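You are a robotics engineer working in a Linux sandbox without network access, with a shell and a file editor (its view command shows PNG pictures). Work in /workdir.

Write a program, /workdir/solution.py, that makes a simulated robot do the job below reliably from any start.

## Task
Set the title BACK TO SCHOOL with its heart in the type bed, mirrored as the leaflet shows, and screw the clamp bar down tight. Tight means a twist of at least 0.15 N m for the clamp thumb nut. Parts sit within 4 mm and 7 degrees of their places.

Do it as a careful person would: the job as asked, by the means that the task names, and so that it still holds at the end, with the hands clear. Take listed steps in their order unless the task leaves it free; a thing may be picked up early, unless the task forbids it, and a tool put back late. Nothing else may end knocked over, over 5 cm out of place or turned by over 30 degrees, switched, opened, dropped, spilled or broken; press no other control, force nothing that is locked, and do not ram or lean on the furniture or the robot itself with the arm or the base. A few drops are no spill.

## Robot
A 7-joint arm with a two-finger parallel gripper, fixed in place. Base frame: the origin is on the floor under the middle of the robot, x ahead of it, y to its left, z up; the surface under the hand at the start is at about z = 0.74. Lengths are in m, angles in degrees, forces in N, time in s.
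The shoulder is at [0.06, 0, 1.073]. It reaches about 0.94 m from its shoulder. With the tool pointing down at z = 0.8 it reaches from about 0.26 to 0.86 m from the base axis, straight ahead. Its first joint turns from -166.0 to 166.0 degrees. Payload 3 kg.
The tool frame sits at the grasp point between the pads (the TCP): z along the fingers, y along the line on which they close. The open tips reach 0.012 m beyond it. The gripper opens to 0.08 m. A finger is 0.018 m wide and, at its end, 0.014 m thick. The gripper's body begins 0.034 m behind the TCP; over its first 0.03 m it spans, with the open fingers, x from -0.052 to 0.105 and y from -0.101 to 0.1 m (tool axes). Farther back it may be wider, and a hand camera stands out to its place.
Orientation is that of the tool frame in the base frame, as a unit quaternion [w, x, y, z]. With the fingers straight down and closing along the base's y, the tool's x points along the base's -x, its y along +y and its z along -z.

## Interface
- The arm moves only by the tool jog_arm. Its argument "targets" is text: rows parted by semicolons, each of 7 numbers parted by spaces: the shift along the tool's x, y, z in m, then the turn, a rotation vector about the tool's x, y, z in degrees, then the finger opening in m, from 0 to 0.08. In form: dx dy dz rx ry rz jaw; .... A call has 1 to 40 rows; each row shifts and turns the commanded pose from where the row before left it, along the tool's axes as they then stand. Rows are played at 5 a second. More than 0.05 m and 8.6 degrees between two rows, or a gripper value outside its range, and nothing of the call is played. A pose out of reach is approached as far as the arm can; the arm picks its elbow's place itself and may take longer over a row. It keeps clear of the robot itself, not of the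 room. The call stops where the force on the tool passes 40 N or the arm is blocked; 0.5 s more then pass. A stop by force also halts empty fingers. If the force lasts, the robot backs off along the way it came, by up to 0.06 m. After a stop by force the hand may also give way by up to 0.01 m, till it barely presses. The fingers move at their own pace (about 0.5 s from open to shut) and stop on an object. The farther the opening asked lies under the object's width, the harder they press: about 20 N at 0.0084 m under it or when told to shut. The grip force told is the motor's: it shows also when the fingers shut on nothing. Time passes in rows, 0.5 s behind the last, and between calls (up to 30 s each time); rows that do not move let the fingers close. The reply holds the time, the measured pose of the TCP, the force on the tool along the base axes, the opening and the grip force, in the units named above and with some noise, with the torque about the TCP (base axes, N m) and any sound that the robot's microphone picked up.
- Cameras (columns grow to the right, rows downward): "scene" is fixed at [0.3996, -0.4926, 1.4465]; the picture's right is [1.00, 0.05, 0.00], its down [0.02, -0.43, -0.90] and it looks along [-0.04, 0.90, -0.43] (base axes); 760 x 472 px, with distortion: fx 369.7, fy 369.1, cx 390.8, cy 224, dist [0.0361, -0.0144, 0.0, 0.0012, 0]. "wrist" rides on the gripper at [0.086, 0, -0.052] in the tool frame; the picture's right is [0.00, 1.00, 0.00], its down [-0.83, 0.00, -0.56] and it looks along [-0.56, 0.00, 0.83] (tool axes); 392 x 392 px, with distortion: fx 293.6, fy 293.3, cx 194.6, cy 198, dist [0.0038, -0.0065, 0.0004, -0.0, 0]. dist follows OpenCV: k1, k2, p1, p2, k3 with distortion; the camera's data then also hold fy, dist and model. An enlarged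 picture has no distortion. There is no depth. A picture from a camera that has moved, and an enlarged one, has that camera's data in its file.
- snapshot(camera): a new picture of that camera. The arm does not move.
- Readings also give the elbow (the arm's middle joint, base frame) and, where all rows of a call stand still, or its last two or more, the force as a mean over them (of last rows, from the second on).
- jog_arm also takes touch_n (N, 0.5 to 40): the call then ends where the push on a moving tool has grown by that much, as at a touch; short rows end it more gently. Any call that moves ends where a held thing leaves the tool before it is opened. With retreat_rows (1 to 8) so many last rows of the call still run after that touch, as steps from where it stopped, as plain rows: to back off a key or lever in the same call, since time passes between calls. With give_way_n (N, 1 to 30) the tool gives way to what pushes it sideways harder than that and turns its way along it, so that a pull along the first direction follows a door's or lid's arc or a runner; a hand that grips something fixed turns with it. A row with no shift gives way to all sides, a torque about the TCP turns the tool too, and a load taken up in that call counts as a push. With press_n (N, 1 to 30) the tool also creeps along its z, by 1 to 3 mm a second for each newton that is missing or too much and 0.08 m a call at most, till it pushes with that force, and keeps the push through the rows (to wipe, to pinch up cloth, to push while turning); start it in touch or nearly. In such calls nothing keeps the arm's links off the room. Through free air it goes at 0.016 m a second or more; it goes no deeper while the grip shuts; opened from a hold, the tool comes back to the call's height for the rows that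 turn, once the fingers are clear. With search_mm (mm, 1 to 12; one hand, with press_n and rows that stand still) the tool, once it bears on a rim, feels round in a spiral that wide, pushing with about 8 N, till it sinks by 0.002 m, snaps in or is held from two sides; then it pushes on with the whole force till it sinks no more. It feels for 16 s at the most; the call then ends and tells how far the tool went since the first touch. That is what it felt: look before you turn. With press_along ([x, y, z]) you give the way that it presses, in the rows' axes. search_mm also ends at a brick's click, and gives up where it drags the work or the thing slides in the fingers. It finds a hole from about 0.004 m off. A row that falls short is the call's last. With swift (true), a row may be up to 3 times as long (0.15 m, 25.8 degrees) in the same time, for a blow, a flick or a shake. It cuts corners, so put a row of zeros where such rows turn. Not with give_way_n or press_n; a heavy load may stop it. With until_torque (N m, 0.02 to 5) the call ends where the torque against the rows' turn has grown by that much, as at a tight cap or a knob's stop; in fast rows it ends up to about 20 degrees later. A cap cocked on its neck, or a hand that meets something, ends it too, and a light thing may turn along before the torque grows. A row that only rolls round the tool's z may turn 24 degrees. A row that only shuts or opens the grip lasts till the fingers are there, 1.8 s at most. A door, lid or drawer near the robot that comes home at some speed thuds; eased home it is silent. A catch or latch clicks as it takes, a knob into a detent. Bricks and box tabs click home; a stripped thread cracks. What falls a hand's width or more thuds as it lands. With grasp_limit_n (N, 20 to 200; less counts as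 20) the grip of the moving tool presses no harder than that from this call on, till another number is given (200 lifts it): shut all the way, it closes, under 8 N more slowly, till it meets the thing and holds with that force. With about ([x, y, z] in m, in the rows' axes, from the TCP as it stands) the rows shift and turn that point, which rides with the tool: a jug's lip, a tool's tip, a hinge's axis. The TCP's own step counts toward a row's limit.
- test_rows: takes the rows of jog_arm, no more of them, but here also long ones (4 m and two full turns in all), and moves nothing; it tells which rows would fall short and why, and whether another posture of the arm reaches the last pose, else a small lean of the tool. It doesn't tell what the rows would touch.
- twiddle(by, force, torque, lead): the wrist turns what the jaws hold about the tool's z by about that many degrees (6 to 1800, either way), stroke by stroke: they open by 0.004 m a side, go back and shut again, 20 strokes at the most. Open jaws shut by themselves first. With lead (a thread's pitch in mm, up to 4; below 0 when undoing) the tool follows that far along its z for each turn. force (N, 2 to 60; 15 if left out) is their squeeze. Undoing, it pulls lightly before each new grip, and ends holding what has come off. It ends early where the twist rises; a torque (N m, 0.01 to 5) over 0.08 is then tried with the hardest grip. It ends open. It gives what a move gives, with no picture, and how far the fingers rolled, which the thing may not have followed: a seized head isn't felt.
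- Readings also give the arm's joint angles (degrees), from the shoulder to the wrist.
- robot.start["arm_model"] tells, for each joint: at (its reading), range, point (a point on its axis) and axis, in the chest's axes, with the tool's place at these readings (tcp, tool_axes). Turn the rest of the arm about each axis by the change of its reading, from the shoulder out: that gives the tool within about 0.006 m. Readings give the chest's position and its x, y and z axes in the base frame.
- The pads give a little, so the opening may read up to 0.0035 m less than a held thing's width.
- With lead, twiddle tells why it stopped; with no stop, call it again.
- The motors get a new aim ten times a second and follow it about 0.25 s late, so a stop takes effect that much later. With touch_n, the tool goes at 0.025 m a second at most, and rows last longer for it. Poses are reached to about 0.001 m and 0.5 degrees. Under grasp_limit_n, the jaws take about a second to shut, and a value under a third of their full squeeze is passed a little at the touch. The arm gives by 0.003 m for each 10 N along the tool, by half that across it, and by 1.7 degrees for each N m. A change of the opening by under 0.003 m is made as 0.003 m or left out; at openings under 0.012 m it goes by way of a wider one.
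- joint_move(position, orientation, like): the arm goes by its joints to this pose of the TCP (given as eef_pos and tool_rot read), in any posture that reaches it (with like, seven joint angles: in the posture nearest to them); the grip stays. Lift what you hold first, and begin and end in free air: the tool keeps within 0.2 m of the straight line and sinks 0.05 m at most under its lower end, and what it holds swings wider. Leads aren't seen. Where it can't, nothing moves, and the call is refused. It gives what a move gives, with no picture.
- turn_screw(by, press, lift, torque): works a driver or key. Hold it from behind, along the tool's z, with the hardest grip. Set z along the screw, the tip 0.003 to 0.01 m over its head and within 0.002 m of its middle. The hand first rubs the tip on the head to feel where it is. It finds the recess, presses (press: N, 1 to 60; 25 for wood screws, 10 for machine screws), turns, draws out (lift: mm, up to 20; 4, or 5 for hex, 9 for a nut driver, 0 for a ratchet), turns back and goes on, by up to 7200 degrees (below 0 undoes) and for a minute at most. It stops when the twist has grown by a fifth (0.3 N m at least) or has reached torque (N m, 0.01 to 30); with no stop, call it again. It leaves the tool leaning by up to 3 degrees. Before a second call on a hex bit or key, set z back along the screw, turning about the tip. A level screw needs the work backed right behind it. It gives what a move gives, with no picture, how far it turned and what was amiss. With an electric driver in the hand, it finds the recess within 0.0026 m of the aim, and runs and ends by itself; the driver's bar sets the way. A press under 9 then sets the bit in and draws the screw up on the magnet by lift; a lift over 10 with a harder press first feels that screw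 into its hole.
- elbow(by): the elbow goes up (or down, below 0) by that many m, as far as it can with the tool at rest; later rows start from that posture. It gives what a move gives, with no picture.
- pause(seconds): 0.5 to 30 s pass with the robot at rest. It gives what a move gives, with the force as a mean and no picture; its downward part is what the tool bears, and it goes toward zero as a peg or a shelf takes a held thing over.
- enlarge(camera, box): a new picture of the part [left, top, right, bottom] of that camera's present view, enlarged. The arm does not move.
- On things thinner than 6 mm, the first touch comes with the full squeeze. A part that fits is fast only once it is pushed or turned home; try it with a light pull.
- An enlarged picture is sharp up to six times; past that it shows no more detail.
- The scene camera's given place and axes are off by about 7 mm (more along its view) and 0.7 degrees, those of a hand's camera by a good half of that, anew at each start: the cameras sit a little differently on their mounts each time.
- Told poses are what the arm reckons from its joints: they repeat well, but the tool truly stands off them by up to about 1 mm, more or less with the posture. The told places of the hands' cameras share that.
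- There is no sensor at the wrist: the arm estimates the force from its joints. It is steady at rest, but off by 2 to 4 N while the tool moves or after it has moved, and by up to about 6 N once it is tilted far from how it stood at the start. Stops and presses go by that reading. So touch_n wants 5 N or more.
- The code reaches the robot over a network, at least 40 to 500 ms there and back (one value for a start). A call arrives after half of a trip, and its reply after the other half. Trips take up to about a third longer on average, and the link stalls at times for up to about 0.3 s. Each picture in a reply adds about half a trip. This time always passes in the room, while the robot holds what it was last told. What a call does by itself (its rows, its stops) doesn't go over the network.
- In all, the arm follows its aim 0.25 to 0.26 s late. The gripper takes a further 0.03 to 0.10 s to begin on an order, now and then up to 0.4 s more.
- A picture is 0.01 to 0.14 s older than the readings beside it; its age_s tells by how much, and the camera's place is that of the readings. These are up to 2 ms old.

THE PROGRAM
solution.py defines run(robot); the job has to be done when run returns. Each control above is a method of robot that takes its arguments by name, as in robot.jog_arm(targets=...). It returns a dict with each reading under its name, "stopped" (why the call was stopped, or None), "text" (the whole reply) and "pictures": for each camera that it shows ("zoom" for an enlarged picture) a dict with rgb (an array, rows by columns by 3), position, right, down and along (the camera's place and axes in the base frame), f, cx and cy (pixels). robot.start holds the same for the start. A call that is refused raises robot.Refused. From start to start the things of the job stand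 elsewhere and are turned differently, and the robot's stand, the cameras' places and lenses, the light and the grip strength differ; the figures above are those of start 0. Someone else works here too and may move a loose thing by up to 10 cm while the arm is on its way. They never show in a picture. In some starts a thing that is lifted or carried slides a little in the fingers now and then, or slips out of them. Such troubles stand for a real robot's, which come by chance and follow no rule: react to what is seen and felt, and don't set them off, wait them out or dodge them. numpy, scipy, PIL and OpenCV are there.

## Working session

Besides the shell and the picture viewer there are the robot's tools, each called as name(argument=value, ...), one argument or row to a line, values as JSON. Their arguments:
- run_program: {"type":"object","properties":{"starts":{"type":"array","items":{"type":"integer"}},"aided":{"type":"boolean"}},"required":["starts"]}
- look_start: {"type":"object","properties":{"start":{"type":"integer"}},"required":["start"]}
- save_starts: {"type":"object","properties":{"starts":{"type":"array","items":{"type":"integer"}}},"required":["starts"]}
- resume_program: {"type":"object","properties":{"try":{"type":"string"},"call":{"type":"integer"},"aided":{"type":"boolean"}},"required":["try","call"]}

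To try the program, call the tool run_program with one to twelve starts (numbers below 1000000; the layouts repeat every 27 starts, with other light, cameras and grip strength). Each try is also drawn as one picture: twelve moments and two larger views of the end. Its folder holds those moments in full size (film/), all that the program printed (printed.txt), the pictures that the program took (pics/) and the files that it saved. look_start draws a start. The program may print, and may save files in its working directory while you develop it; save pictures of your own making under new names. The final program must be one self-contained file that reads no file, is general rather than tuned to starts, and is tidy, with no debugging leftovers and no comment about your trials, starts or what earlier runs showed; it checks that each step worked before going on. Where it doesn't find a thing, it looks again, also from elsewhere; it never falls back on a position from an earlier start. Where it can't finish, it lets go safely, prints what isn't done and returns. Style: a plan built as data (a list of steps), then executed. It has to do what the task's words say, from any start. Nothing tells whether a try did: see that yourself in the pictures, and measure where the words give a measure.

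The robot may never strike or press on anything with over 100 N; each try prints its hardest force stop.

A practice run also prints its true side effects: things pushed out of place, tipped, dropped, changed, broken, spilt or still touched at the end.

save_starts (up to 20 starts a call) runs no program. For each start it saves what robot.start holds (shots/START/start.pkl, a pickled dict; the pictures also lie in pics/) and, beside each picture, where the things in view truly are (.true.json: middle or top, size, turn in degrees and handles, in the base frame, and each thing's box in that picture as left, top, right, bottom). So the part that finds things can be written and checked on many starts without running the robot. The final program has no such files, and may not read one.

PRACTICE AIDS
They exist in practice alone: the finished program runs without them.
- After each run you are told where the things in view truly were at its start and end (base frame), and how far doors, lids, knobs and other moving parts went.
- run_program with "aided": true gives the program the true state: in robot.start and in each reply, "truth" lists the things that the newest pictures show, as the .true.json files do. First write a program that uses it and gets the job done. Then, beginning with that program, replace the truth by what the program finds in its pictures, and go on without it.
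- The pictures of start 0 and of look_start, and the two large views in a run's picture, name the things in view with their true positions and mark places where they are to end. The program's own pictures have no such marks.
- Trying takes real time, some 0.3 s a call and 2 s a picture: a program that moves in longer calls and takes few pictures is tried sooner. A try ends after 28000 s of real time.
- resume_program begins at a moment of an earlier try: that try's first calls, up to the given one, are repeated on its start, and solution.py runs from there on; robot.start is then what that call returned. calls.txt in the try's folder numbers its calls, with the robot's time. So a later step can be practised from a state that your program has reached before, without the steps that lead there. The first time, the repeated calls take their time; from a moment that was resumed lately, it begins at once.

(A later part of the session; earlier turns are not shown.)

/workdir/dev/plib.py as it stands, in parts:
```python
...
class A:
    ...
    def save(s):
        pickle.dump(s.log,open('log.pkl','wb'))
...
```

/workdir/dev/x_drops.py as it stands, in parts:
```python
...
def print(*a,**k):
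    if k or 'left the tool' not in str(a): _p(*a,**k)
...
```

run_program(
  starts=[297,298,300,302,304,307,310,312,315,318,319,323],
)

```text
start 297: the program ran to its end; ended at 1322 s after 634 calls; force stops 0; side effects: none; picture: runs/054_start297/film.png
truly, at the start (base frame, m): steel type bed middle [0.53, 0.512, 0.761], turned 141.0 degrees; letter b type block middle [0.576, 0.704, 0.758], turned -39.0 degrees; letter a type block middle [0.687, 0.339, 0.758], turned 135.0 degrees; letter c type block middle [0.639, 0.552, 0.758], turned 180.0 degrees; letter k type block middle [0.301, 0.663, 0.758], turned 76.0 degrees; heart type block middle [0.49, 0.336, 0.752], turned -177.0 degrees; letter t type block middle [0.793, 0.359, 0.758], turned -100.0 degrees; letter o type block middle [0.168, 0.643, 0.752], turned -169.0 degrees; letter s type block middle [0.709, 0.415, 0.758], turned -25.0 degrees; letter c type block middle [0.397, 0.605, 0.758], turned -179.0 degrees; letter h type block middle [0.809, 0.273, 0.758], turned 29.0 degrees; letter o type block middle [0.25, 0.588, 0.752], turned -145.0 degrees; letter o type block middle [0.702, 0.097, 0.752], turned -143.0 degrees; letter l type block middle [0.583, 0.58, 0.758], turned -122.0 degrees; black clamp bar middle [0.678, 0.588, 0.752], turned 136.0 degrees; clamp thumb nut middle [0.542, 0.622, 0.751], turned 139.0 degrees
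truly, at the end (base frame, m): steel type bed middle [0.53, 0.511, 0.761], turned 141.0 degrees; letter b type block middle [0.471, 0.533, 0.769], turned 140.0 degrees; letter a type block middle [0.485, 0.521, 0.769], turned 140.0 degrees; letter c type block middle [0.52, 0.547, 0.769], turned 141.0 degrees; letter k type block middle [0.514, 0.498, 0.769], turned 140.0 degrees; heart type block middle [0.53, 0.485, 0.769], turned 140.0 degrees; letter t type block middle [0.545, 0.472, 0.769], turned 140.0 degrees; letter o type block middle [0.55, 0.523, 0.769], turned 141.0 degrees; letter s type block middle [0.507, 0.558, 0.769], turned 141.0 degrees; letter c type block middle [0.5, 0.509, 0.769], turned 140.0 degrees; letter h type block middle [0.535, 0.535, 0.769], turned 141.0 degrees; letter o type block middle [0.562, 0.458, 0.769], turned -39.0 degrees; letter o type block middle [0.565, 0.511, 0.769], turned -39.0 degrees; letter l type block middle [0.58, 0.498, 0.769], turned 140.0 degrees; black clamp bar middle [0.53, 0.511, 0.769], turned -40.0 degrees; clamp thumb nut middle [0.448, 0.579, 0.772], turned -83.0 degrees
The title is set and clamped.

start 298: the program ran to its end; ended at 1321 s after 620 calls; force stops 0; side effects: none; picture: runs/054_start298/film.png
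truly, at the start (base frame, m): steel type bed middle [0.442, 0.513, 0.761], turned -45.0 degrees; letter b type block middle [0.414, 0.776, 0.758], turned 74.0 degrees; letter a type block middle [0.383, 0.363, 0.752], turned -63.0 degrees; letter c type block middle [0.484, 0.692, 0.758], turned -92.0 degrees; letter k type block middle [0.346, 0.649, 0.758], turned -111.0 degrees; heart type block middle [0.357, 0.291, 0.752], turned -61.0 degrees; letter t type block middle [0.674, 0.175, 0.749], turned 143.0 degrees; letter o type block middle [0.267, 0.714, 0.758], turned -166.0 degrees; letter s type block middle [0.63, 0.422, 0.758], turned -54.0 degrees; letter c type block middle [0.276, 0.462, 0.752], turned -166.0 degrees; letter h type block middle [0.767, 0.357, 0.758], turned -119.0 degrees; letter o type block middle [0.258, 0.602, 0.758], turned -32.0 degrees; letter o type block middle [0.653, 0.347, 0.758], turned 10.0 degrees; letter l type block middle [0.639, 0.573, 0.758], turned -3.0 degrees; black clamp bar middle [0.509, 0.58, 0.759], turned -45.0 degrees; clamp thumb nut middle [0.538, 0.606, 0.751], turned -24.0 degrees
truly, at the end (base frame, m): steel type bed middle [0.442, 0.512, 0.761], turned -45.0 degrees; letter b type block middle [0.499, 0.485, 0.769], turned -45.0 degrees; letter a type block middle [0.486, 0.498, 0.769], turned -45.0 degrees; letter c type block middle [0.448, 0.475, 0.769], turned -45.0 degrees; letter k type block middle [0.459, 0.524, 0.769], turned -45.0 degrees; heart type block middle [0.445, 0.539, 0.769], turned -45.0 degrees; letter t type block middle [0.431, 0.553, 0.769], turned -45.0 degrees; letter o type block middle [0.408, 0.516, 0.769], turned -45.0 degrees; letter s type block middle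 [0.46, 0.464, 0.769], turned -45.0 degrees; letter c type block middle [0.472, 0.511, 0.769], turned -45.0 degrees; letter h type block middle [0.435, 0.489, 0.769], turned -45.0 degrees; letter o type block middle [0.417, 0.567, 0.769], turned -45.0 degrees; letter o type block middle [0.421, 0.502, 0.769], turned 135.0 degrees; letter l type block middle [0.394, 0.53, 0.769], turned -45.0 degrees; black clamp bar middle [0.442, 0.512, 0.769], turned 135.0 degrees; clamp thumb nut middle [0.517, 0.437, 0.772], turned 49.0 degrees
set O in the short pocket: the arm was stopped (stopped in row 6: the held thing left the tool; the commanded pose is now the measured one)
The title is set and clamped.

start 300: the program ran to its end; ended at 1201 s after 586 calls; force stops 0; side effects: none; picture: runs/054_start300/film.png
truly, at the start (base frame, m): steel type bed middle [0.401, 0.417, 0.758], turned 47.0 degrees; letter b type block middle [0.488, 0.546, 0.758], turned 62.0 degrees; letter a type block middle [0.764, 0.371, 0.758], turned 140.0 degrees; letter c type block middle [0.547, 0.512, 0.758], turned -108.0 degrees; letter k type block middle [0.279, 0.577, 0.758], turned 132.0 degrees; heart type block middle [0.585, 0.243, 0.755], turned -83.0 degrees; letter t type block middle [0.74, 0.176, 0.752], turned 143.0 degrees; letter o type block middle [0.385, 0.543, 0.758], turned 80.0 degrees; letter s type block middle [0.732, 0.511, 0.758], turned -165.0 degrees; letter c type block middle [0.276, 0.464, 0.752], turned -36.0 degrees; letter h type block middle [0.776, 0.222, 0.755], turned 82.0 degrees; letter o type block middle [0.21, 0.643, 0.758], turned 95.0 degrees; letter o type block middle [0.538, 0.411, 0.758], turned -53.0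 degrees; letter l type block middle [0.407, 0.622, 0.758], turned 70.0 degrees; black clamp bar middle [0.562, 0.582, 0.752], turned -33.0 degrees; clamp thumb nut middle [0.643, 0.608, 0.751], turned -131.0 degrees
truly, at the end (base frame, m): steel type bed middle [0.401, 0.417, 0.758], turned 46.0 degrees; letter b type block middle [0.426, 0.474, 0.768], turned 47.0 degrees; letter a type block middle [0.413, 0.46, 0.767], turned 47.0 degrees; letter c type block middle [0.437, 0.424, 0.767], turned 46.0 degrees; letter k type block middle [0.387, 0.433, 0.766], turned 47.0 degrees; heart type block middle [0.373, 0.418, 0.765], turned 47.0 degrees; letter t type block middle [0.36, 0.403, 0.765], turned 47.0 degrees; letter o type block middle [0.347, 0.39, 0.764], turned 46.0 degrees; letter s type block middle [0.448, 0.436, 0.767], turned 46.0 degrees; letter c type block middle [0.4, 0.447, 0.767], turned 47.0 degrees; letter h type block middle [0.424, 0.41, 0.766], turned 47.0 degrees; letter o type block middle [0.397, 0.383, 0.765], turned 47.0 degrees; letter o type block middle [0.411, 0.396, 0.766], turned -133.0 degrees; letter l type block middle [0.384, 0.368, 0.765], turned 47.0 degrees; black clamp bar middle [0.4, 0.415, 0.767], turned -134.0 degrees; clamp thumb nut middle [0.473, 0.493, 0.773], turned 55.0 degrees
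The title is set and clamped.

start 302: the program ran to its end; ended at 1357 s after 571 calls; force stops 0; side effects: none; picture: runs/054_start302/film.png
truly, at the start (base frame, m): steel type bed middle [0.326, 0.404, 0.758], turned -135.0 degrees; letter a type block middle [0.434, 0.355, 0.758], turned -157.0 degrees; letter c type block middle [0.503, 0.44, 0.758], turned 137.0 degrees; letter k type block middle [0.202, 0.611, 0.758], turned -50.0 degrees; heart type block middle [0.533, 0.285, 0.758], turned -150.0 degrees; letter t type block middle [0.72, 0.208, 0.749], turned 121.0 degrees; letter o type block middle [0.332, 0.559, 0.758], turned 175.0 degrees; letter s type block middle [0.554, 0.544, 0.758], turned 150.0 degrees; letter c type block middle [0.224, 0.484, 0.752], turned 82.0 degrees; letter h type block middle [0.504, 0.12, 0.752], turned 28.0 degrees; letter o type block middle [0.123, 0.631, 0.754], turned 155.0 degrees; letter o type block middle [0.658, 0.162, 0.756], turned -105.0 degrees; letter l type block middle [0.366, 0.735, 0.758], turned 98.0 degrees; black clamp bar middle [0.482, 0.537, 0.759], turned -45.0 degrees; clamp thumb nut middle [0.476, 0.613, 0.751], turned -62.0 degrees; clamp thumb nut middle [0.541, 0.403, 0.751], turned 149.0 degrees
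truly, at the end (base frame, m): steel type bed middle [0.325, 0.404, 0.758], turned -136.0 degrees; letter b type block middle [0.297, 0.347, 0.764], turned -136.0 degrees; letter a type block middle [0.31, 0.36, 0.765], turned -136.0 degrees; letter c type block middle [0.289, 0.397, 0.765], turned -136.0 degrees; letter k type block middle [0.337, 0.386, 0.766], turned -136.0 degrees; heart type block middle [0.352, 0.4, 0.766], turned -136.0 degrees; letter t type block middle [0.366, 0.414, 0.767], turned -136.0 degrees; letter o type block middle [0.381, 0.429, 0.767], turned -135.0 degrees; letter s type block middle [0.277, 0.386, 0.765], turned -136.0 degrees; letter c type block middle [0.324, 0.373, 0.765], turned -136.0 degrees; letter h type block middle [0.302, 0.41, 0.765], turned -136.0 degrees; letter o type block middle [0.316, 0.424, 0.766], turned -136.0 degrees; letter o type block middle [0.33, 0.437, 0.767], turned 44.0 degrees; letter l type block middle [0.343, 0.45, 0.767], turned -136.0 degrees; black clamp bar middle [0.325, 0.404, 0.767], turned 44.0 degrees; clamp thumb nut middle [0.401, 0.478, 0.773], turned -96.0 degrees
The title is set and clamped.

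start 304: the program ran to its end; ended at 1268 s after 617 calls; force stops 0; side effects: none; picture: runs/054_start304/film.png
truly, at the start (base frame, m): steel type bed middle [0.477, 0.477, 0.761], turned -45.0 degrees; letter b type block middle [0.554, 0.602, 0.758], turned -176.0 degrees; letter a type block middle [0.684, 0.217, 0.758], turned -50.0 degrees; letter c type block middle [0.65, 0.534, 0.758], turned 58.0 degrees; letter k type block middle [0.329, 0.595, 0.758], turned -7.0 degrees; heart type block middle [0.718, 0.278, 0.758], turned -12.0 degrees; letter t type block middle [0.556, 0.304, 0.758], turned -48.0 degrees; letter o type block middle [0.24, 0.584, 0.754], turned -103.0 degrees; letter s type block middle [0.677, 0.565, 0.758], turned 97.0 degrees; letter c type block middle [0.209, 0.646, 0.758], turned -1.0 degrees; letter h type block middle [0.801, 0.225, 0.75], turned 159.0 degrees; letter o type block middle [0.229, 0.459, 0.752], turned 159.0 degrees; letter o type block middle [0.752, 0.329, 0.758], turned -31.0 degrees; letter l type block middle [0.533, 0.709, 0.758], turned 146.0 degrees; black clamp bar middle [0.544, 0.544, 0.759], turned -45.0 degrees; clamp thumb nut middle [0.436, 0.709, 0.751], turned 73.0 degrees
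truly, at the end (base frame, m): steel type bed middle [0.476, 0.475, 0.761], turned -45.0 degrees; letter b type block middle [0.534, 0.448, 0.769], turned -45.0 degrees; letter a type block middle [0.521, 0.461, 0.769], turned -45.0 degrees; letter c type block middle [0.507, 0.475, 0.769], turned -45.0 degrees; letter k type block middle [0.494, 0.488, 0.769], turned -45.0 degrees; heart type block middle [0.479, 0.502, 0.769], turned -45.0 degrees; letter t type block middle [0.465, 0.516, 0.769], turned -45.0 degrees; letter o type block middle [0.456, 0.466, 0.769], turned 135.0 degrees; letter s type block middle [0.495, 0.427, 0.769], turned -45.0 degrees; letter c type block middle [0.483, 0.439, 0.769], turned -45.0 degrees; letter h type block middle [0.47, 0.452, 0.769], turned -45.0 degrees; letter o type block middle [0.451, 0.53, 0.769], turned 135.0 degrees; letter o type block middle [0.443, 0.479, 0.769], turned -45.0 degrees; letter l type block middle [0.429, 0.493, 0.769], turned -46.0 degrees; black clamp bar middle [0.477, 0.475, 0.769], turned 135.0 degrees; clamp thumb nut middle [0.401, 0.55, 0.772], turned -9.0 degrees
The title is set and clamped.

start 307: the program ran to its end; ended at 1271 s after 643 calls; force stops 0; side effects: none; picture: runs/054_start307/film.png
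truly, at the start (base frame, m): steel type bed middle [0.505, 0.304, 0.759], turned 82.0 degrees; letter b type block middle [0.633, 0.532, 0.758], turned -71.0 degrees; letter a type block middle [0.744, 0.056, 0.752], turned 111.0 degrees; letter c type block middle [0.641, 0.468, 0.758], turned -29.0 degrees; letter k type block middle [0.342, 0.53, 0.758], turned -59.0 degrees; heart type block middle [0.417, 0.165, 0.752], turned 44.0 degrees; letter t type block middle [0.605, 0.026, 0.752], turned -49.0 degrees; letter o type block middle [0.405, 0.443, 0.758], turned -131.0 degrees; letter s type block middle [0.704, 0.402, 0.758], turned 57.0 degrees; letter c type block middle [0.281, 0.502, 0.758], turned -160.0 degrees; letter h type block middle [0.765, 0.264, 0.758], turned -167.0 degrees; letter o type block middle [0.314, 0.634, 0.758], turned -45.0 degrees; letter o type block middle [0.625, 0.134, 0.755], turned -77.0 degrees; letter l type block middle [0.398, 0.627, 0.758], turned -59.0 degrees; black clamp bar middle [0.544, 0.474, 0.759], turned -45.0 degrees; clamp thumb nut middle [0.469, 0.654, 0.751], turned 105.0 degrees
truly, at the end (base frame, m): steel type bed middle [0.505, 0.304, 0.759], turned 82.0 degrees; letter b type block middle [0.492, 0.366, 0.768], turned 82.0 degrees; letter a type block middle [0.489, 0.348, 0.768], turned 82.0 degrees; letter c type block middle [0.487, 0.329, 0.767], turned 82.0 degrees; letter k type block middle [0.484, 0.311, 0.767], turned 82.0 degrees; heart type block middle [0.482, 0.29, 0.767], turned 82.0 degrees; letter t type block middle [0.479, 0.271, 0.766], turned 82.0 degrees; letter o type block middle [0.477, 0.251, 0.766], turned -97.0 degrees; letter s type block middle [0.532,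 0.348, 0.768], turned 82.0 degrees; letter c type block middle [0.53, 0.331, 0.768], turned 82.0 degrees; letter h type block middle [0.527, 0.313, 0.768], turned 82.0 degrees; letter o type block middle [0.522, 0.275, 0.767], turned -98.0 degrees; letter o type block middle [0.524, 0.294, 0.767], turned -98.0 degrees; letter l type block middle [0.519, 0.255, 0.767], turned 82.0 degrees; black clamp bar middle [0.505, 0.303, 0.768], turned 82.0 degrees; clamp thumb nut middle [0.491, 0.199, 0.769], turned 114.0 degrees
set A in the long pocket: the fingers met something on their way in
set K in the long pocket: the arm was stopped (stopped in row 6: the held thing left the tool; the commanded pose is now the measured one)
The title is set and clamped.

start 310: the program ran to its end; ended at 1400 s after 563 calls; force stops 0; side effects: none; picture: runs/054_start310/film.png
truly, at the start (base frame, m): steel type bed middle [0.513, 0.371, 0.761], turned -45.0 degrees; letter b type block middle [0.599, 0.521, 0.758], turned 68.0 degrees; letter a type block middle [0.819, 0.081, 0.752], turned -178.0 degrees; letter c type block middle [0.622, 0.474, 0.758], turned -128.0 degrees; letter k type block middle [0.357, 0.303, 0.752], turned -146.0 degrees; heart type block middle [0.658, 0.122, 0.758], turned 128.0 degrees; letter t type block middle [0.791, 0.18, 0.758], turned -1.0 degrees; letter o type block middle [0.33, 0.424, 0.755], turned 168.0 degrees; letter s type block middle [0.732, 0.391, 0.758], turned 163.0 degrees; letter c type block middle [0.324, 0.573, 0.758], turned 12.0 degrees; letter h type block middle [0.637, 0.237, 0.758], turned 35.0 degrees; letter o type block middle [0.302, 0.486, 0.758], turned -114.0 degrees; letter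 o type block middle [0.44, 0.288, 0.752], turned -132.0 degrees; letter l type block middle [0.66, 0.516, 0.758], turned -145.0 degrees; black clamp bar middle [0.58, 0.438, 0.759], turned -45.0 degrees; clamp thumb nut middle [0.571, 0.571, 0.751], turned -168.0 degrees
truly, at the end (base frame, m): steel type bed middle [0.513, 0.371, 0.761], turned -45.0 degrees; letter b type block middle [0.571, 0.344, 0.769], turned -45.0 degrees; letter a type block middle [0.557, 0.357, 0.769], turned -45.0 degrees; letter c type block middle [0.544, 0.371, 0.769], turned -45.0 degrees; letter k type block middle [0.531, 0.384, 0.769], turned -45.0 degrees; heart type block middle [0.516, 0.398, 0.769], turned -45.0 degrees; letter t type block middle [0.502, 0.412, 0.769], turned -45.0 degrees; letter o type block middle [0.493, 0.362, 0.769], turned 135.0 degrees; letter s type block middle [0.532, 0.323, 0.769], turned -45.0 degrees; letter c type block middle [0.52, 0.335, 0.769], turned -45.0 degrees; letter h type block middle [0.507, 0.348, 0.769], turned -45.0 degrees; letter o type block middle [0.479, 0.376, 0.769], turned 136.0 degrees; letter o type block middle [0.488, 0.427, 0.769], turned 136.0 degrees; letter l type block middle [0.465, 0.39, 0.769], turned -45.0 degrees; black clamp bar middle [0.513, 0.371, 0.769], turned -45.0 degrees; clamp thumb nut middle [0.438, 0.446, 0.772], turned -128.0 degrees
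The title is set and clamped.

start 312: the program ran to its end; ended at 1188 s after 589 calls; force stops 0; side effects: none; picture: runs/054_start312/film.png
truly, at the start (base frame, m): steel type bed middle [0.499, 0.414, 0.759], turned 46.0 degrees; letter b type block middle [0.61, 0.646, 0.758], turned 106.0 degrees; letter a type block middle [0.714, 0.284, 0.758], turned -173.0 degrees; letter c type block middle [0.507, 0.596, 0.758], turned 15.0 degrees; letter k type block middle [0.431, 0.601, 0.758], turned -116.0 degrees; heart type block middle [0.591, 0.254, 0.752], turned 93.0 degrees; letter t type block middle [0.534, 0.278, 0.752], turned -35.0 degrees; letter o type block middle [0.4, 0.568, 0.758], turned 114.0 degrees; letter s type block middle [0.736, 0.479, 0.758], turned 121.0 degrees; letter c type block middle [0.371, 0.497, 0.752], turned 170.0 degrees; letter h type block middle [0.75, 0.412, 0.758], turned -80.0 degrees; letter o type block middle [0.436, 0.525, 0.758], turned -87.0 degrees; letter o type block middle [0.882, 0.263, 0.752], turned 15.0 degrees; letter l type block middle [0.402, 0.71, 0.758], turned -51.0 degrees; black clamp bar middle [0.58, 0.58, 0.759], turned -45.0 degrees; clamp thumb nut middle [0.429, 0.668, 0.751], turned 29.0 degrees
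truly, at the end (base frame, m): steel type bed middle [0.499, 0.414, 0.759], turned 44.0 degrees; letter b type block middle [0.526, 0.47, 0.768], turned 44.0 degrees; letter a type block middle [0.513, 0.457, 0.768], turned 44.0 degrees; letter c type block middle [0.535, 0.42, 0.767], turned 44.0 degrees; letter k type block middle [0.486, 0.431, 0.767], turned 45.0 degrees; heart type block middle [0.471, 0.416, 0.766], turned 45.0 degrees; letter t type block middle [0.457, 0.402, 0.765], turned 45.0 degrees; letter o type block middle [0.508, 0.393, 0.766], turned 44.0 degrees; letter s type block middle [0.547, 0.432, 0.768], turned 44.0 degrees; letter c type block middle [0.499, 0.444, 0.767], turned 44.0 degrees; letter h type block middle [0.521, 0.407, 0.767], turned 44.0 degrees; letter o type block middle [0.443, 0.388, 0.765], turned -136.0 degrees; letter o type block middle [0.494, 0.38, 0.766], turned 44.0 degrees; letter l type block middle [0.481, 0.366, 0.765], turned 45.0 degrees; black clamp bar middle [0.498, 0.413, 0.767], turned -135.0 degrees; clamp thumb nut middle [0.423, 0.339, 0.767], turned -18.0 degrees
The title is set and clamped.

start 315: the program ran to its end; ended at 1292 s after 611 calls; force stops 0; side effects: none; picture: runs/054_start315/film.png
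truly, at the start (base frame, m): steel type bed middle [0.451, 0.424, 0.759], turned -96.0 degrees; letter b type block middle [0.402, 0.68, 0.758], turned -133.0 degrees; letter a type block middle [0.785, 0.237, 0.756], turned -75.0 degrees; letter c type block middle [0.56, 0.56, 0.758], turned 139.0 degrees; letter k type block middle [0.238, 0.614, 0.758], turned -30.0 degrees; heart type block middle [0.39, 0.241, 0.752], turned -162.0 degrees; letter t type block middle [0.692, 0.189, 0.758], turned -42.0 degrees; letter o type block middle [0.25, 0.555, 0.752], turned 156.0 degrees; letter s type block middle [0.682, 0.474, 0.758], turned -29.0 degrees; letter c type block middle [0.307, 0.658, 0.758], turned 70.0 degrees; letter h type block middle [0.682, 0.298, 0.758], turned 77.0 degrees; letter o type block middle [0.213, 0.423, 0.752], turned 90.0 degrees; letter o type block middle [0.75, 0.379, 0.758], turned -1.0 degrees; letter l type block middle [0.389, 0.629, 0.758], turned -45.0 degrees; black clamp bar middle [0.465, 0.736, 0.752], turned -61.0 degrees; clamp thumb nut middle [0.583, 0.652, 0.751], turned -33.0 degrees
truly, at the end (base frame, m): steel type bed middle [0.451, 0.424, 0.759], turned -97.0 degrees; letter b type block middle [0.465, 0.362, 0.766], turned -97.0 degrees; letter a type block middle [0.467, 0.38, 0.767], turned -97.0 degrees; letter c type block middle [0.47, 0.399, 0.767], turned -97.0 degrees; letter k type block middle [0.471, 0.418, 0.767], turned -97.0 degrees; heart type block middle [0.473, 0.438, 0.768], turned -97.0 degrees; letter t type block middle [0.476, 0.458, 0.768], turned -97.0 degrees; letter o type block middle [0.431, 0.434, 0.767], turned 83.0 degrees; letter s type block middle [0.425, 0.379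, 0.766], turned -97.0 degrees; letter c type block middle [0.427, 0.396, 0.766], turned -97.0 degrees; letter h type block middle [0.429, 0.414, 0.767], turned -97.0 degrees; letter o type block middle [0.478, 0.477, 0.769], turned 83.0 degrees; letter o type block middle [0.433, 0.453, 0.767], turned 83.0 degrees; letter l type block middle [0.435, 0.471, 0.768], turned -97.0 degrees; black clamp bar middle [0.45, 0.423, 0.768], turned -97.0 degrees; clamp thumb nut middle [0.463, 0.529, 0.773], turned -47.0 degrees
The title is set and clamped.

start 318: the program ran to its end; ended at 1251 s after 557 calls; force stops 0; side effects: none; picture: runs/054_start318/film.png
truly, at the start (base frame, m): steel type bed middle [0.341, 0.43, 0.759], turned -39.0 degrees; letter b type block middle [0.459, 0.499, 0.758], turned 25.0 degrees; letter a type block middle [0.473, 0.115, 0.752], turned -127.0 degrees; letter c type block middle [0.578, 0.508, 0.758], turned -140.0 degrees; letter k type block middle [0.25, 0.581, 0.758], turned 117.0 degrees; heart type block middle [0.532, 0.228, 0.755], turned 171.0 degrees; letter t type block middle [0.689, 0.25, 0.758], turned -176.0 degrees; letter o type block middle [0.169, 0.495, 0.752], turned -63.0 degrees; letter s type block middle [0.558, 0.588, 0.758], turned -37.0 degrees; letter c type block middle [0.198, 0.444, 0.752], turned 137.0 degrees; letter h type block middle [0.519, 0.406, 0.758], turned -151.0 degrees; letter o type block middle [0.267, 0.669, 0.758], turned 158.0 degrees; letter o type block middle [0.627, 0.285, 0.758], turned -78.0 degrees; letter l type block middle [0.42, 0.658, 0.758], turned 141.0 degrees; black clamp bar middle [0.624, 0.407, 0.752], turned 134.0 degrees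; clamp thumb nut middle [0.349, 0.624, 0.751], turned 125.0 degrees
truly, at the end (base frame, m): steel type bed middle [0.34, 0.431, 0.759], turned -40.0 degrees; letter b type block middle [0.399, 0.408, 0.769], turned -40.0 degrees; letter a type block middle [0.385, 0.42, 0.769], turned -40.0 degrees; letter c type block middle [0.35, 0.395, 0.765], turned -40.0 degrees; letter k type block middle [0.356, 0.444, 0.769], turned -40.0 degrees; heart type block middle [0.34, 0.457, 0.769], turned -40.0 degrees; letter t type block middle [0.324, 0.47, 0.768], turned -40.0 degrees; letter o type block middle [0.309, 0.483, 0.768], turned -40.0 degrees; letter s type block middle [0.363, 0.385, 0.765], turned -40.0 degrees; letter c type block middle [0.37, 0.432, 0.769], turned -40.0 degrees; letter h type block middle [0.336, 0.407, 0.765], turned -40.0 degrees; letter o type block middle [0.321, 0.42, 0.765], turned 140.0 degrees; letter o type block middle [0.306, 0.432, 0.765], turned -40.0 degrees; letter l type block middle [0.291, 0.444, 0.765], turned -40.0 degrees; black clamp bar middle [0.339, 0.43, 0.767], turned 140.0 degrees; clamp thumb nut middle [0.421, 0.363, 0.771], turned -178.0 degrees
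The title is set and clamped.

start 319: the program ran to its end; ended at 1535 s after 604 calls; force stops 0; side effects: none; picture: runs/054_start319/film.png
truly, at the start (base frame, m): steel type bed middle [0.625, -0.1, 0.761], turned -90.0 degrees; letter b type block middle [0.824, 0.054, 0.758], turned 8.0 degrees; letter a type block middle [0.605, -0.315, 0.758], turned 123.0 degrees; letter c type block middle [0.689, -0.264, 0.758], turned -117.0 degrees; letter k type block middle [0.487, -0.005, 0.752], turned -71.0 degrees; heart type block middle [0.506, -0.148, 0.752], turned 134.0 degrees; letter t type block middle [0.576, -0.411, 0.758], turned -153.0 degrees; letter o type block middle [0.442, 0.088, 0.752], turned -164.0 degrees; letter s type block middle [0.717, -0.307, 0.758], turned 3.0 degrees; letter c type block middle [0.604, 0.158, 0.758], turned -47.0 degrees; letter h type block middle [0.529, -0.268, 0.75], turned -171.0 degrees; letter o type block middle [0.507, 0.151, 0.752], turned -31.0 degrees; letter o type block middle [0.637, -0.535, 0.752], turned -152.0 degrees; letter l type block middle [0.81, -0.103, 0.758], turned -116.0 degrees; black clamp bar middle [0.753, -0.106, 0.752], turned -82.0 degrees; clamp thumb nut middle [0.727, 0.056, 0.751], turned -171.0 degrees
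truly, at the end (base frame, m): steel type bed middle [0.625, -0.1, 0.761], turned -90.0 degrees; letter b type block middle [0.647, -0.16, 0.769], turned -90.0 degrees; letter a type block middle [0.647, -0.142, 0.769], turned -90.0 degrees; letter c type block middle [0.647, -0.123, 0.769], turned -90.0 degrees; letter k type block middle [0.647, -0.104, 0.769], turned -90.0 degrees; heart type block middle [0.647, -0.084, 0.769], turned -90.0 degrees; letter t type block middle [0.647, -0.064, 0.769], turned -90.0 degrees; letter o type block middle [0.647, -0.043, 0.769], turned -90.0 degrees; letter s type block middle [0.604, -0.147, 0.769], turned -90.0 degrees; letter c type block middle [0.604, -0.131, 0.769], turned -90.0 degrees; letter h type block middle [0.604, -0.112, 0.769], turned -90.0 degrees; letter o type block middle [0.604, -0.093, 0.769], turned -90.0 degrees; letter o type block middle [0.604, -0.074, 0.769], turned 90.0 degrees; letter l type block middle [0.604, -0.054, 0.769], turned -91.0 degrees; black clamp bar middle [0.626, -0.099, 0.769], turned -90.0 degrees; clamp thumb nut middle [0.625, 0.006, 0.772], turned -176.0 degrees
set C in the short pocket: the arm was stopped (stopped in row 11: the held thing left the tool; the commanded pose is now the measured one)
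The title is set and clamped.

start 323: the program ran to its end; ended at 1626 s after 645 calls; force stops 0; side effects: none; picture: runs/054_start323/film.png
truly, at the start (base frame, m): steel type bed middle [0.442, 0.513, 0.761], turned -45.0 degrees; letter b type block middle [0.473, 0.687, 0.758], turned -25.0 degrees; letter a type block middle [0.458, 0.331, 0.752], turned 100.0 degrees; letter c type block middle [0.588, 0.48, 0.758], turned -160.0 degrees; letter k type block middle [0.282, 0.538, 0.75], turned -115.0 degrees; heart type block middle [0.363, 0.39, 0.752], turned -36.0 degrees; letter t type block middle [0.697, 0.436, 0.758], turned -49.0 degrees; letter o type block middle [0.177, 0.449, 0.752], turned -83.0 degrees; letter s type block middle [0.631, 0.387, 0.758], turned -45.0 degrees; letter c type block middle [0.25, 0.586, 0.756], turned -34.0 degrees; letter h type block middle [0.724, 0.235, 0.752], turned -28.0 degrees; letter o type block middle [0.276, 0.643, 0.758], turned -114.0 degrees; letter o type block middle [0.644, 0.198, 0.757], turned -33.0 degrees; black clamp bar middle [0.672, 0.528, 0.752], turned -47.0 degrees; clamp thumb nut middle [0.613, 0.534, 0.751], turned -110.0 degrees; clamp thumb nut middle [0.528, 0.611, 0.751], turned 86.0 degrees
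truly, at the end (base frame, m): steel type bed middle [0.441, 0.512, 0.761], turned -45.0 degrees; letter b type block middle [0.499, 0.485, 0.769], turned -45.0 degrees; letter a type block middle [0.486, 0.498, 0.769], turned -45.0 degrees; letter c type block middle [0.472, 0.511, 0.769], turned -45.0 degrees; letter k type block middle [0.459, 0.524, 0.769], turned -45.0 degrees; heart type block middle [0.445, 0.539, 0.769], turned -45.0 degrees; letter t type block middle [0.43, 0.553, 0.769], turned -45.0 degrees; letter o type block middle [0.421, 0.503, 0.769], turned 135.0 degrees; letter s type block middle [0.46, 0.464, 0.769], turned -45.0 degrees; letter c type block middle [0.449, 0.476, 0.769], turned -45.0 degrees; letter h type block middle [0.435, 0.489, 0.769], turned -45.0 degrees; letter o type block middle [0.416, 0.568, 0.769], turned -45.0 degrees; letter o type block middle [0.408, 0.516, 0.769], turned 135.0 degrees; letter l type block middle [0.395, 0.529, 0.769], turned -46.0 degrees; black clamp bar middle [0.441, 0.512, 0.769], turned -45.0 degrees; clamp thumb nut middle [0.366, 0.587, 0.772], turned -100.0 degrees
set S in the short pocket: the fingers did not shut on the S
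The title is set and clamped.
```

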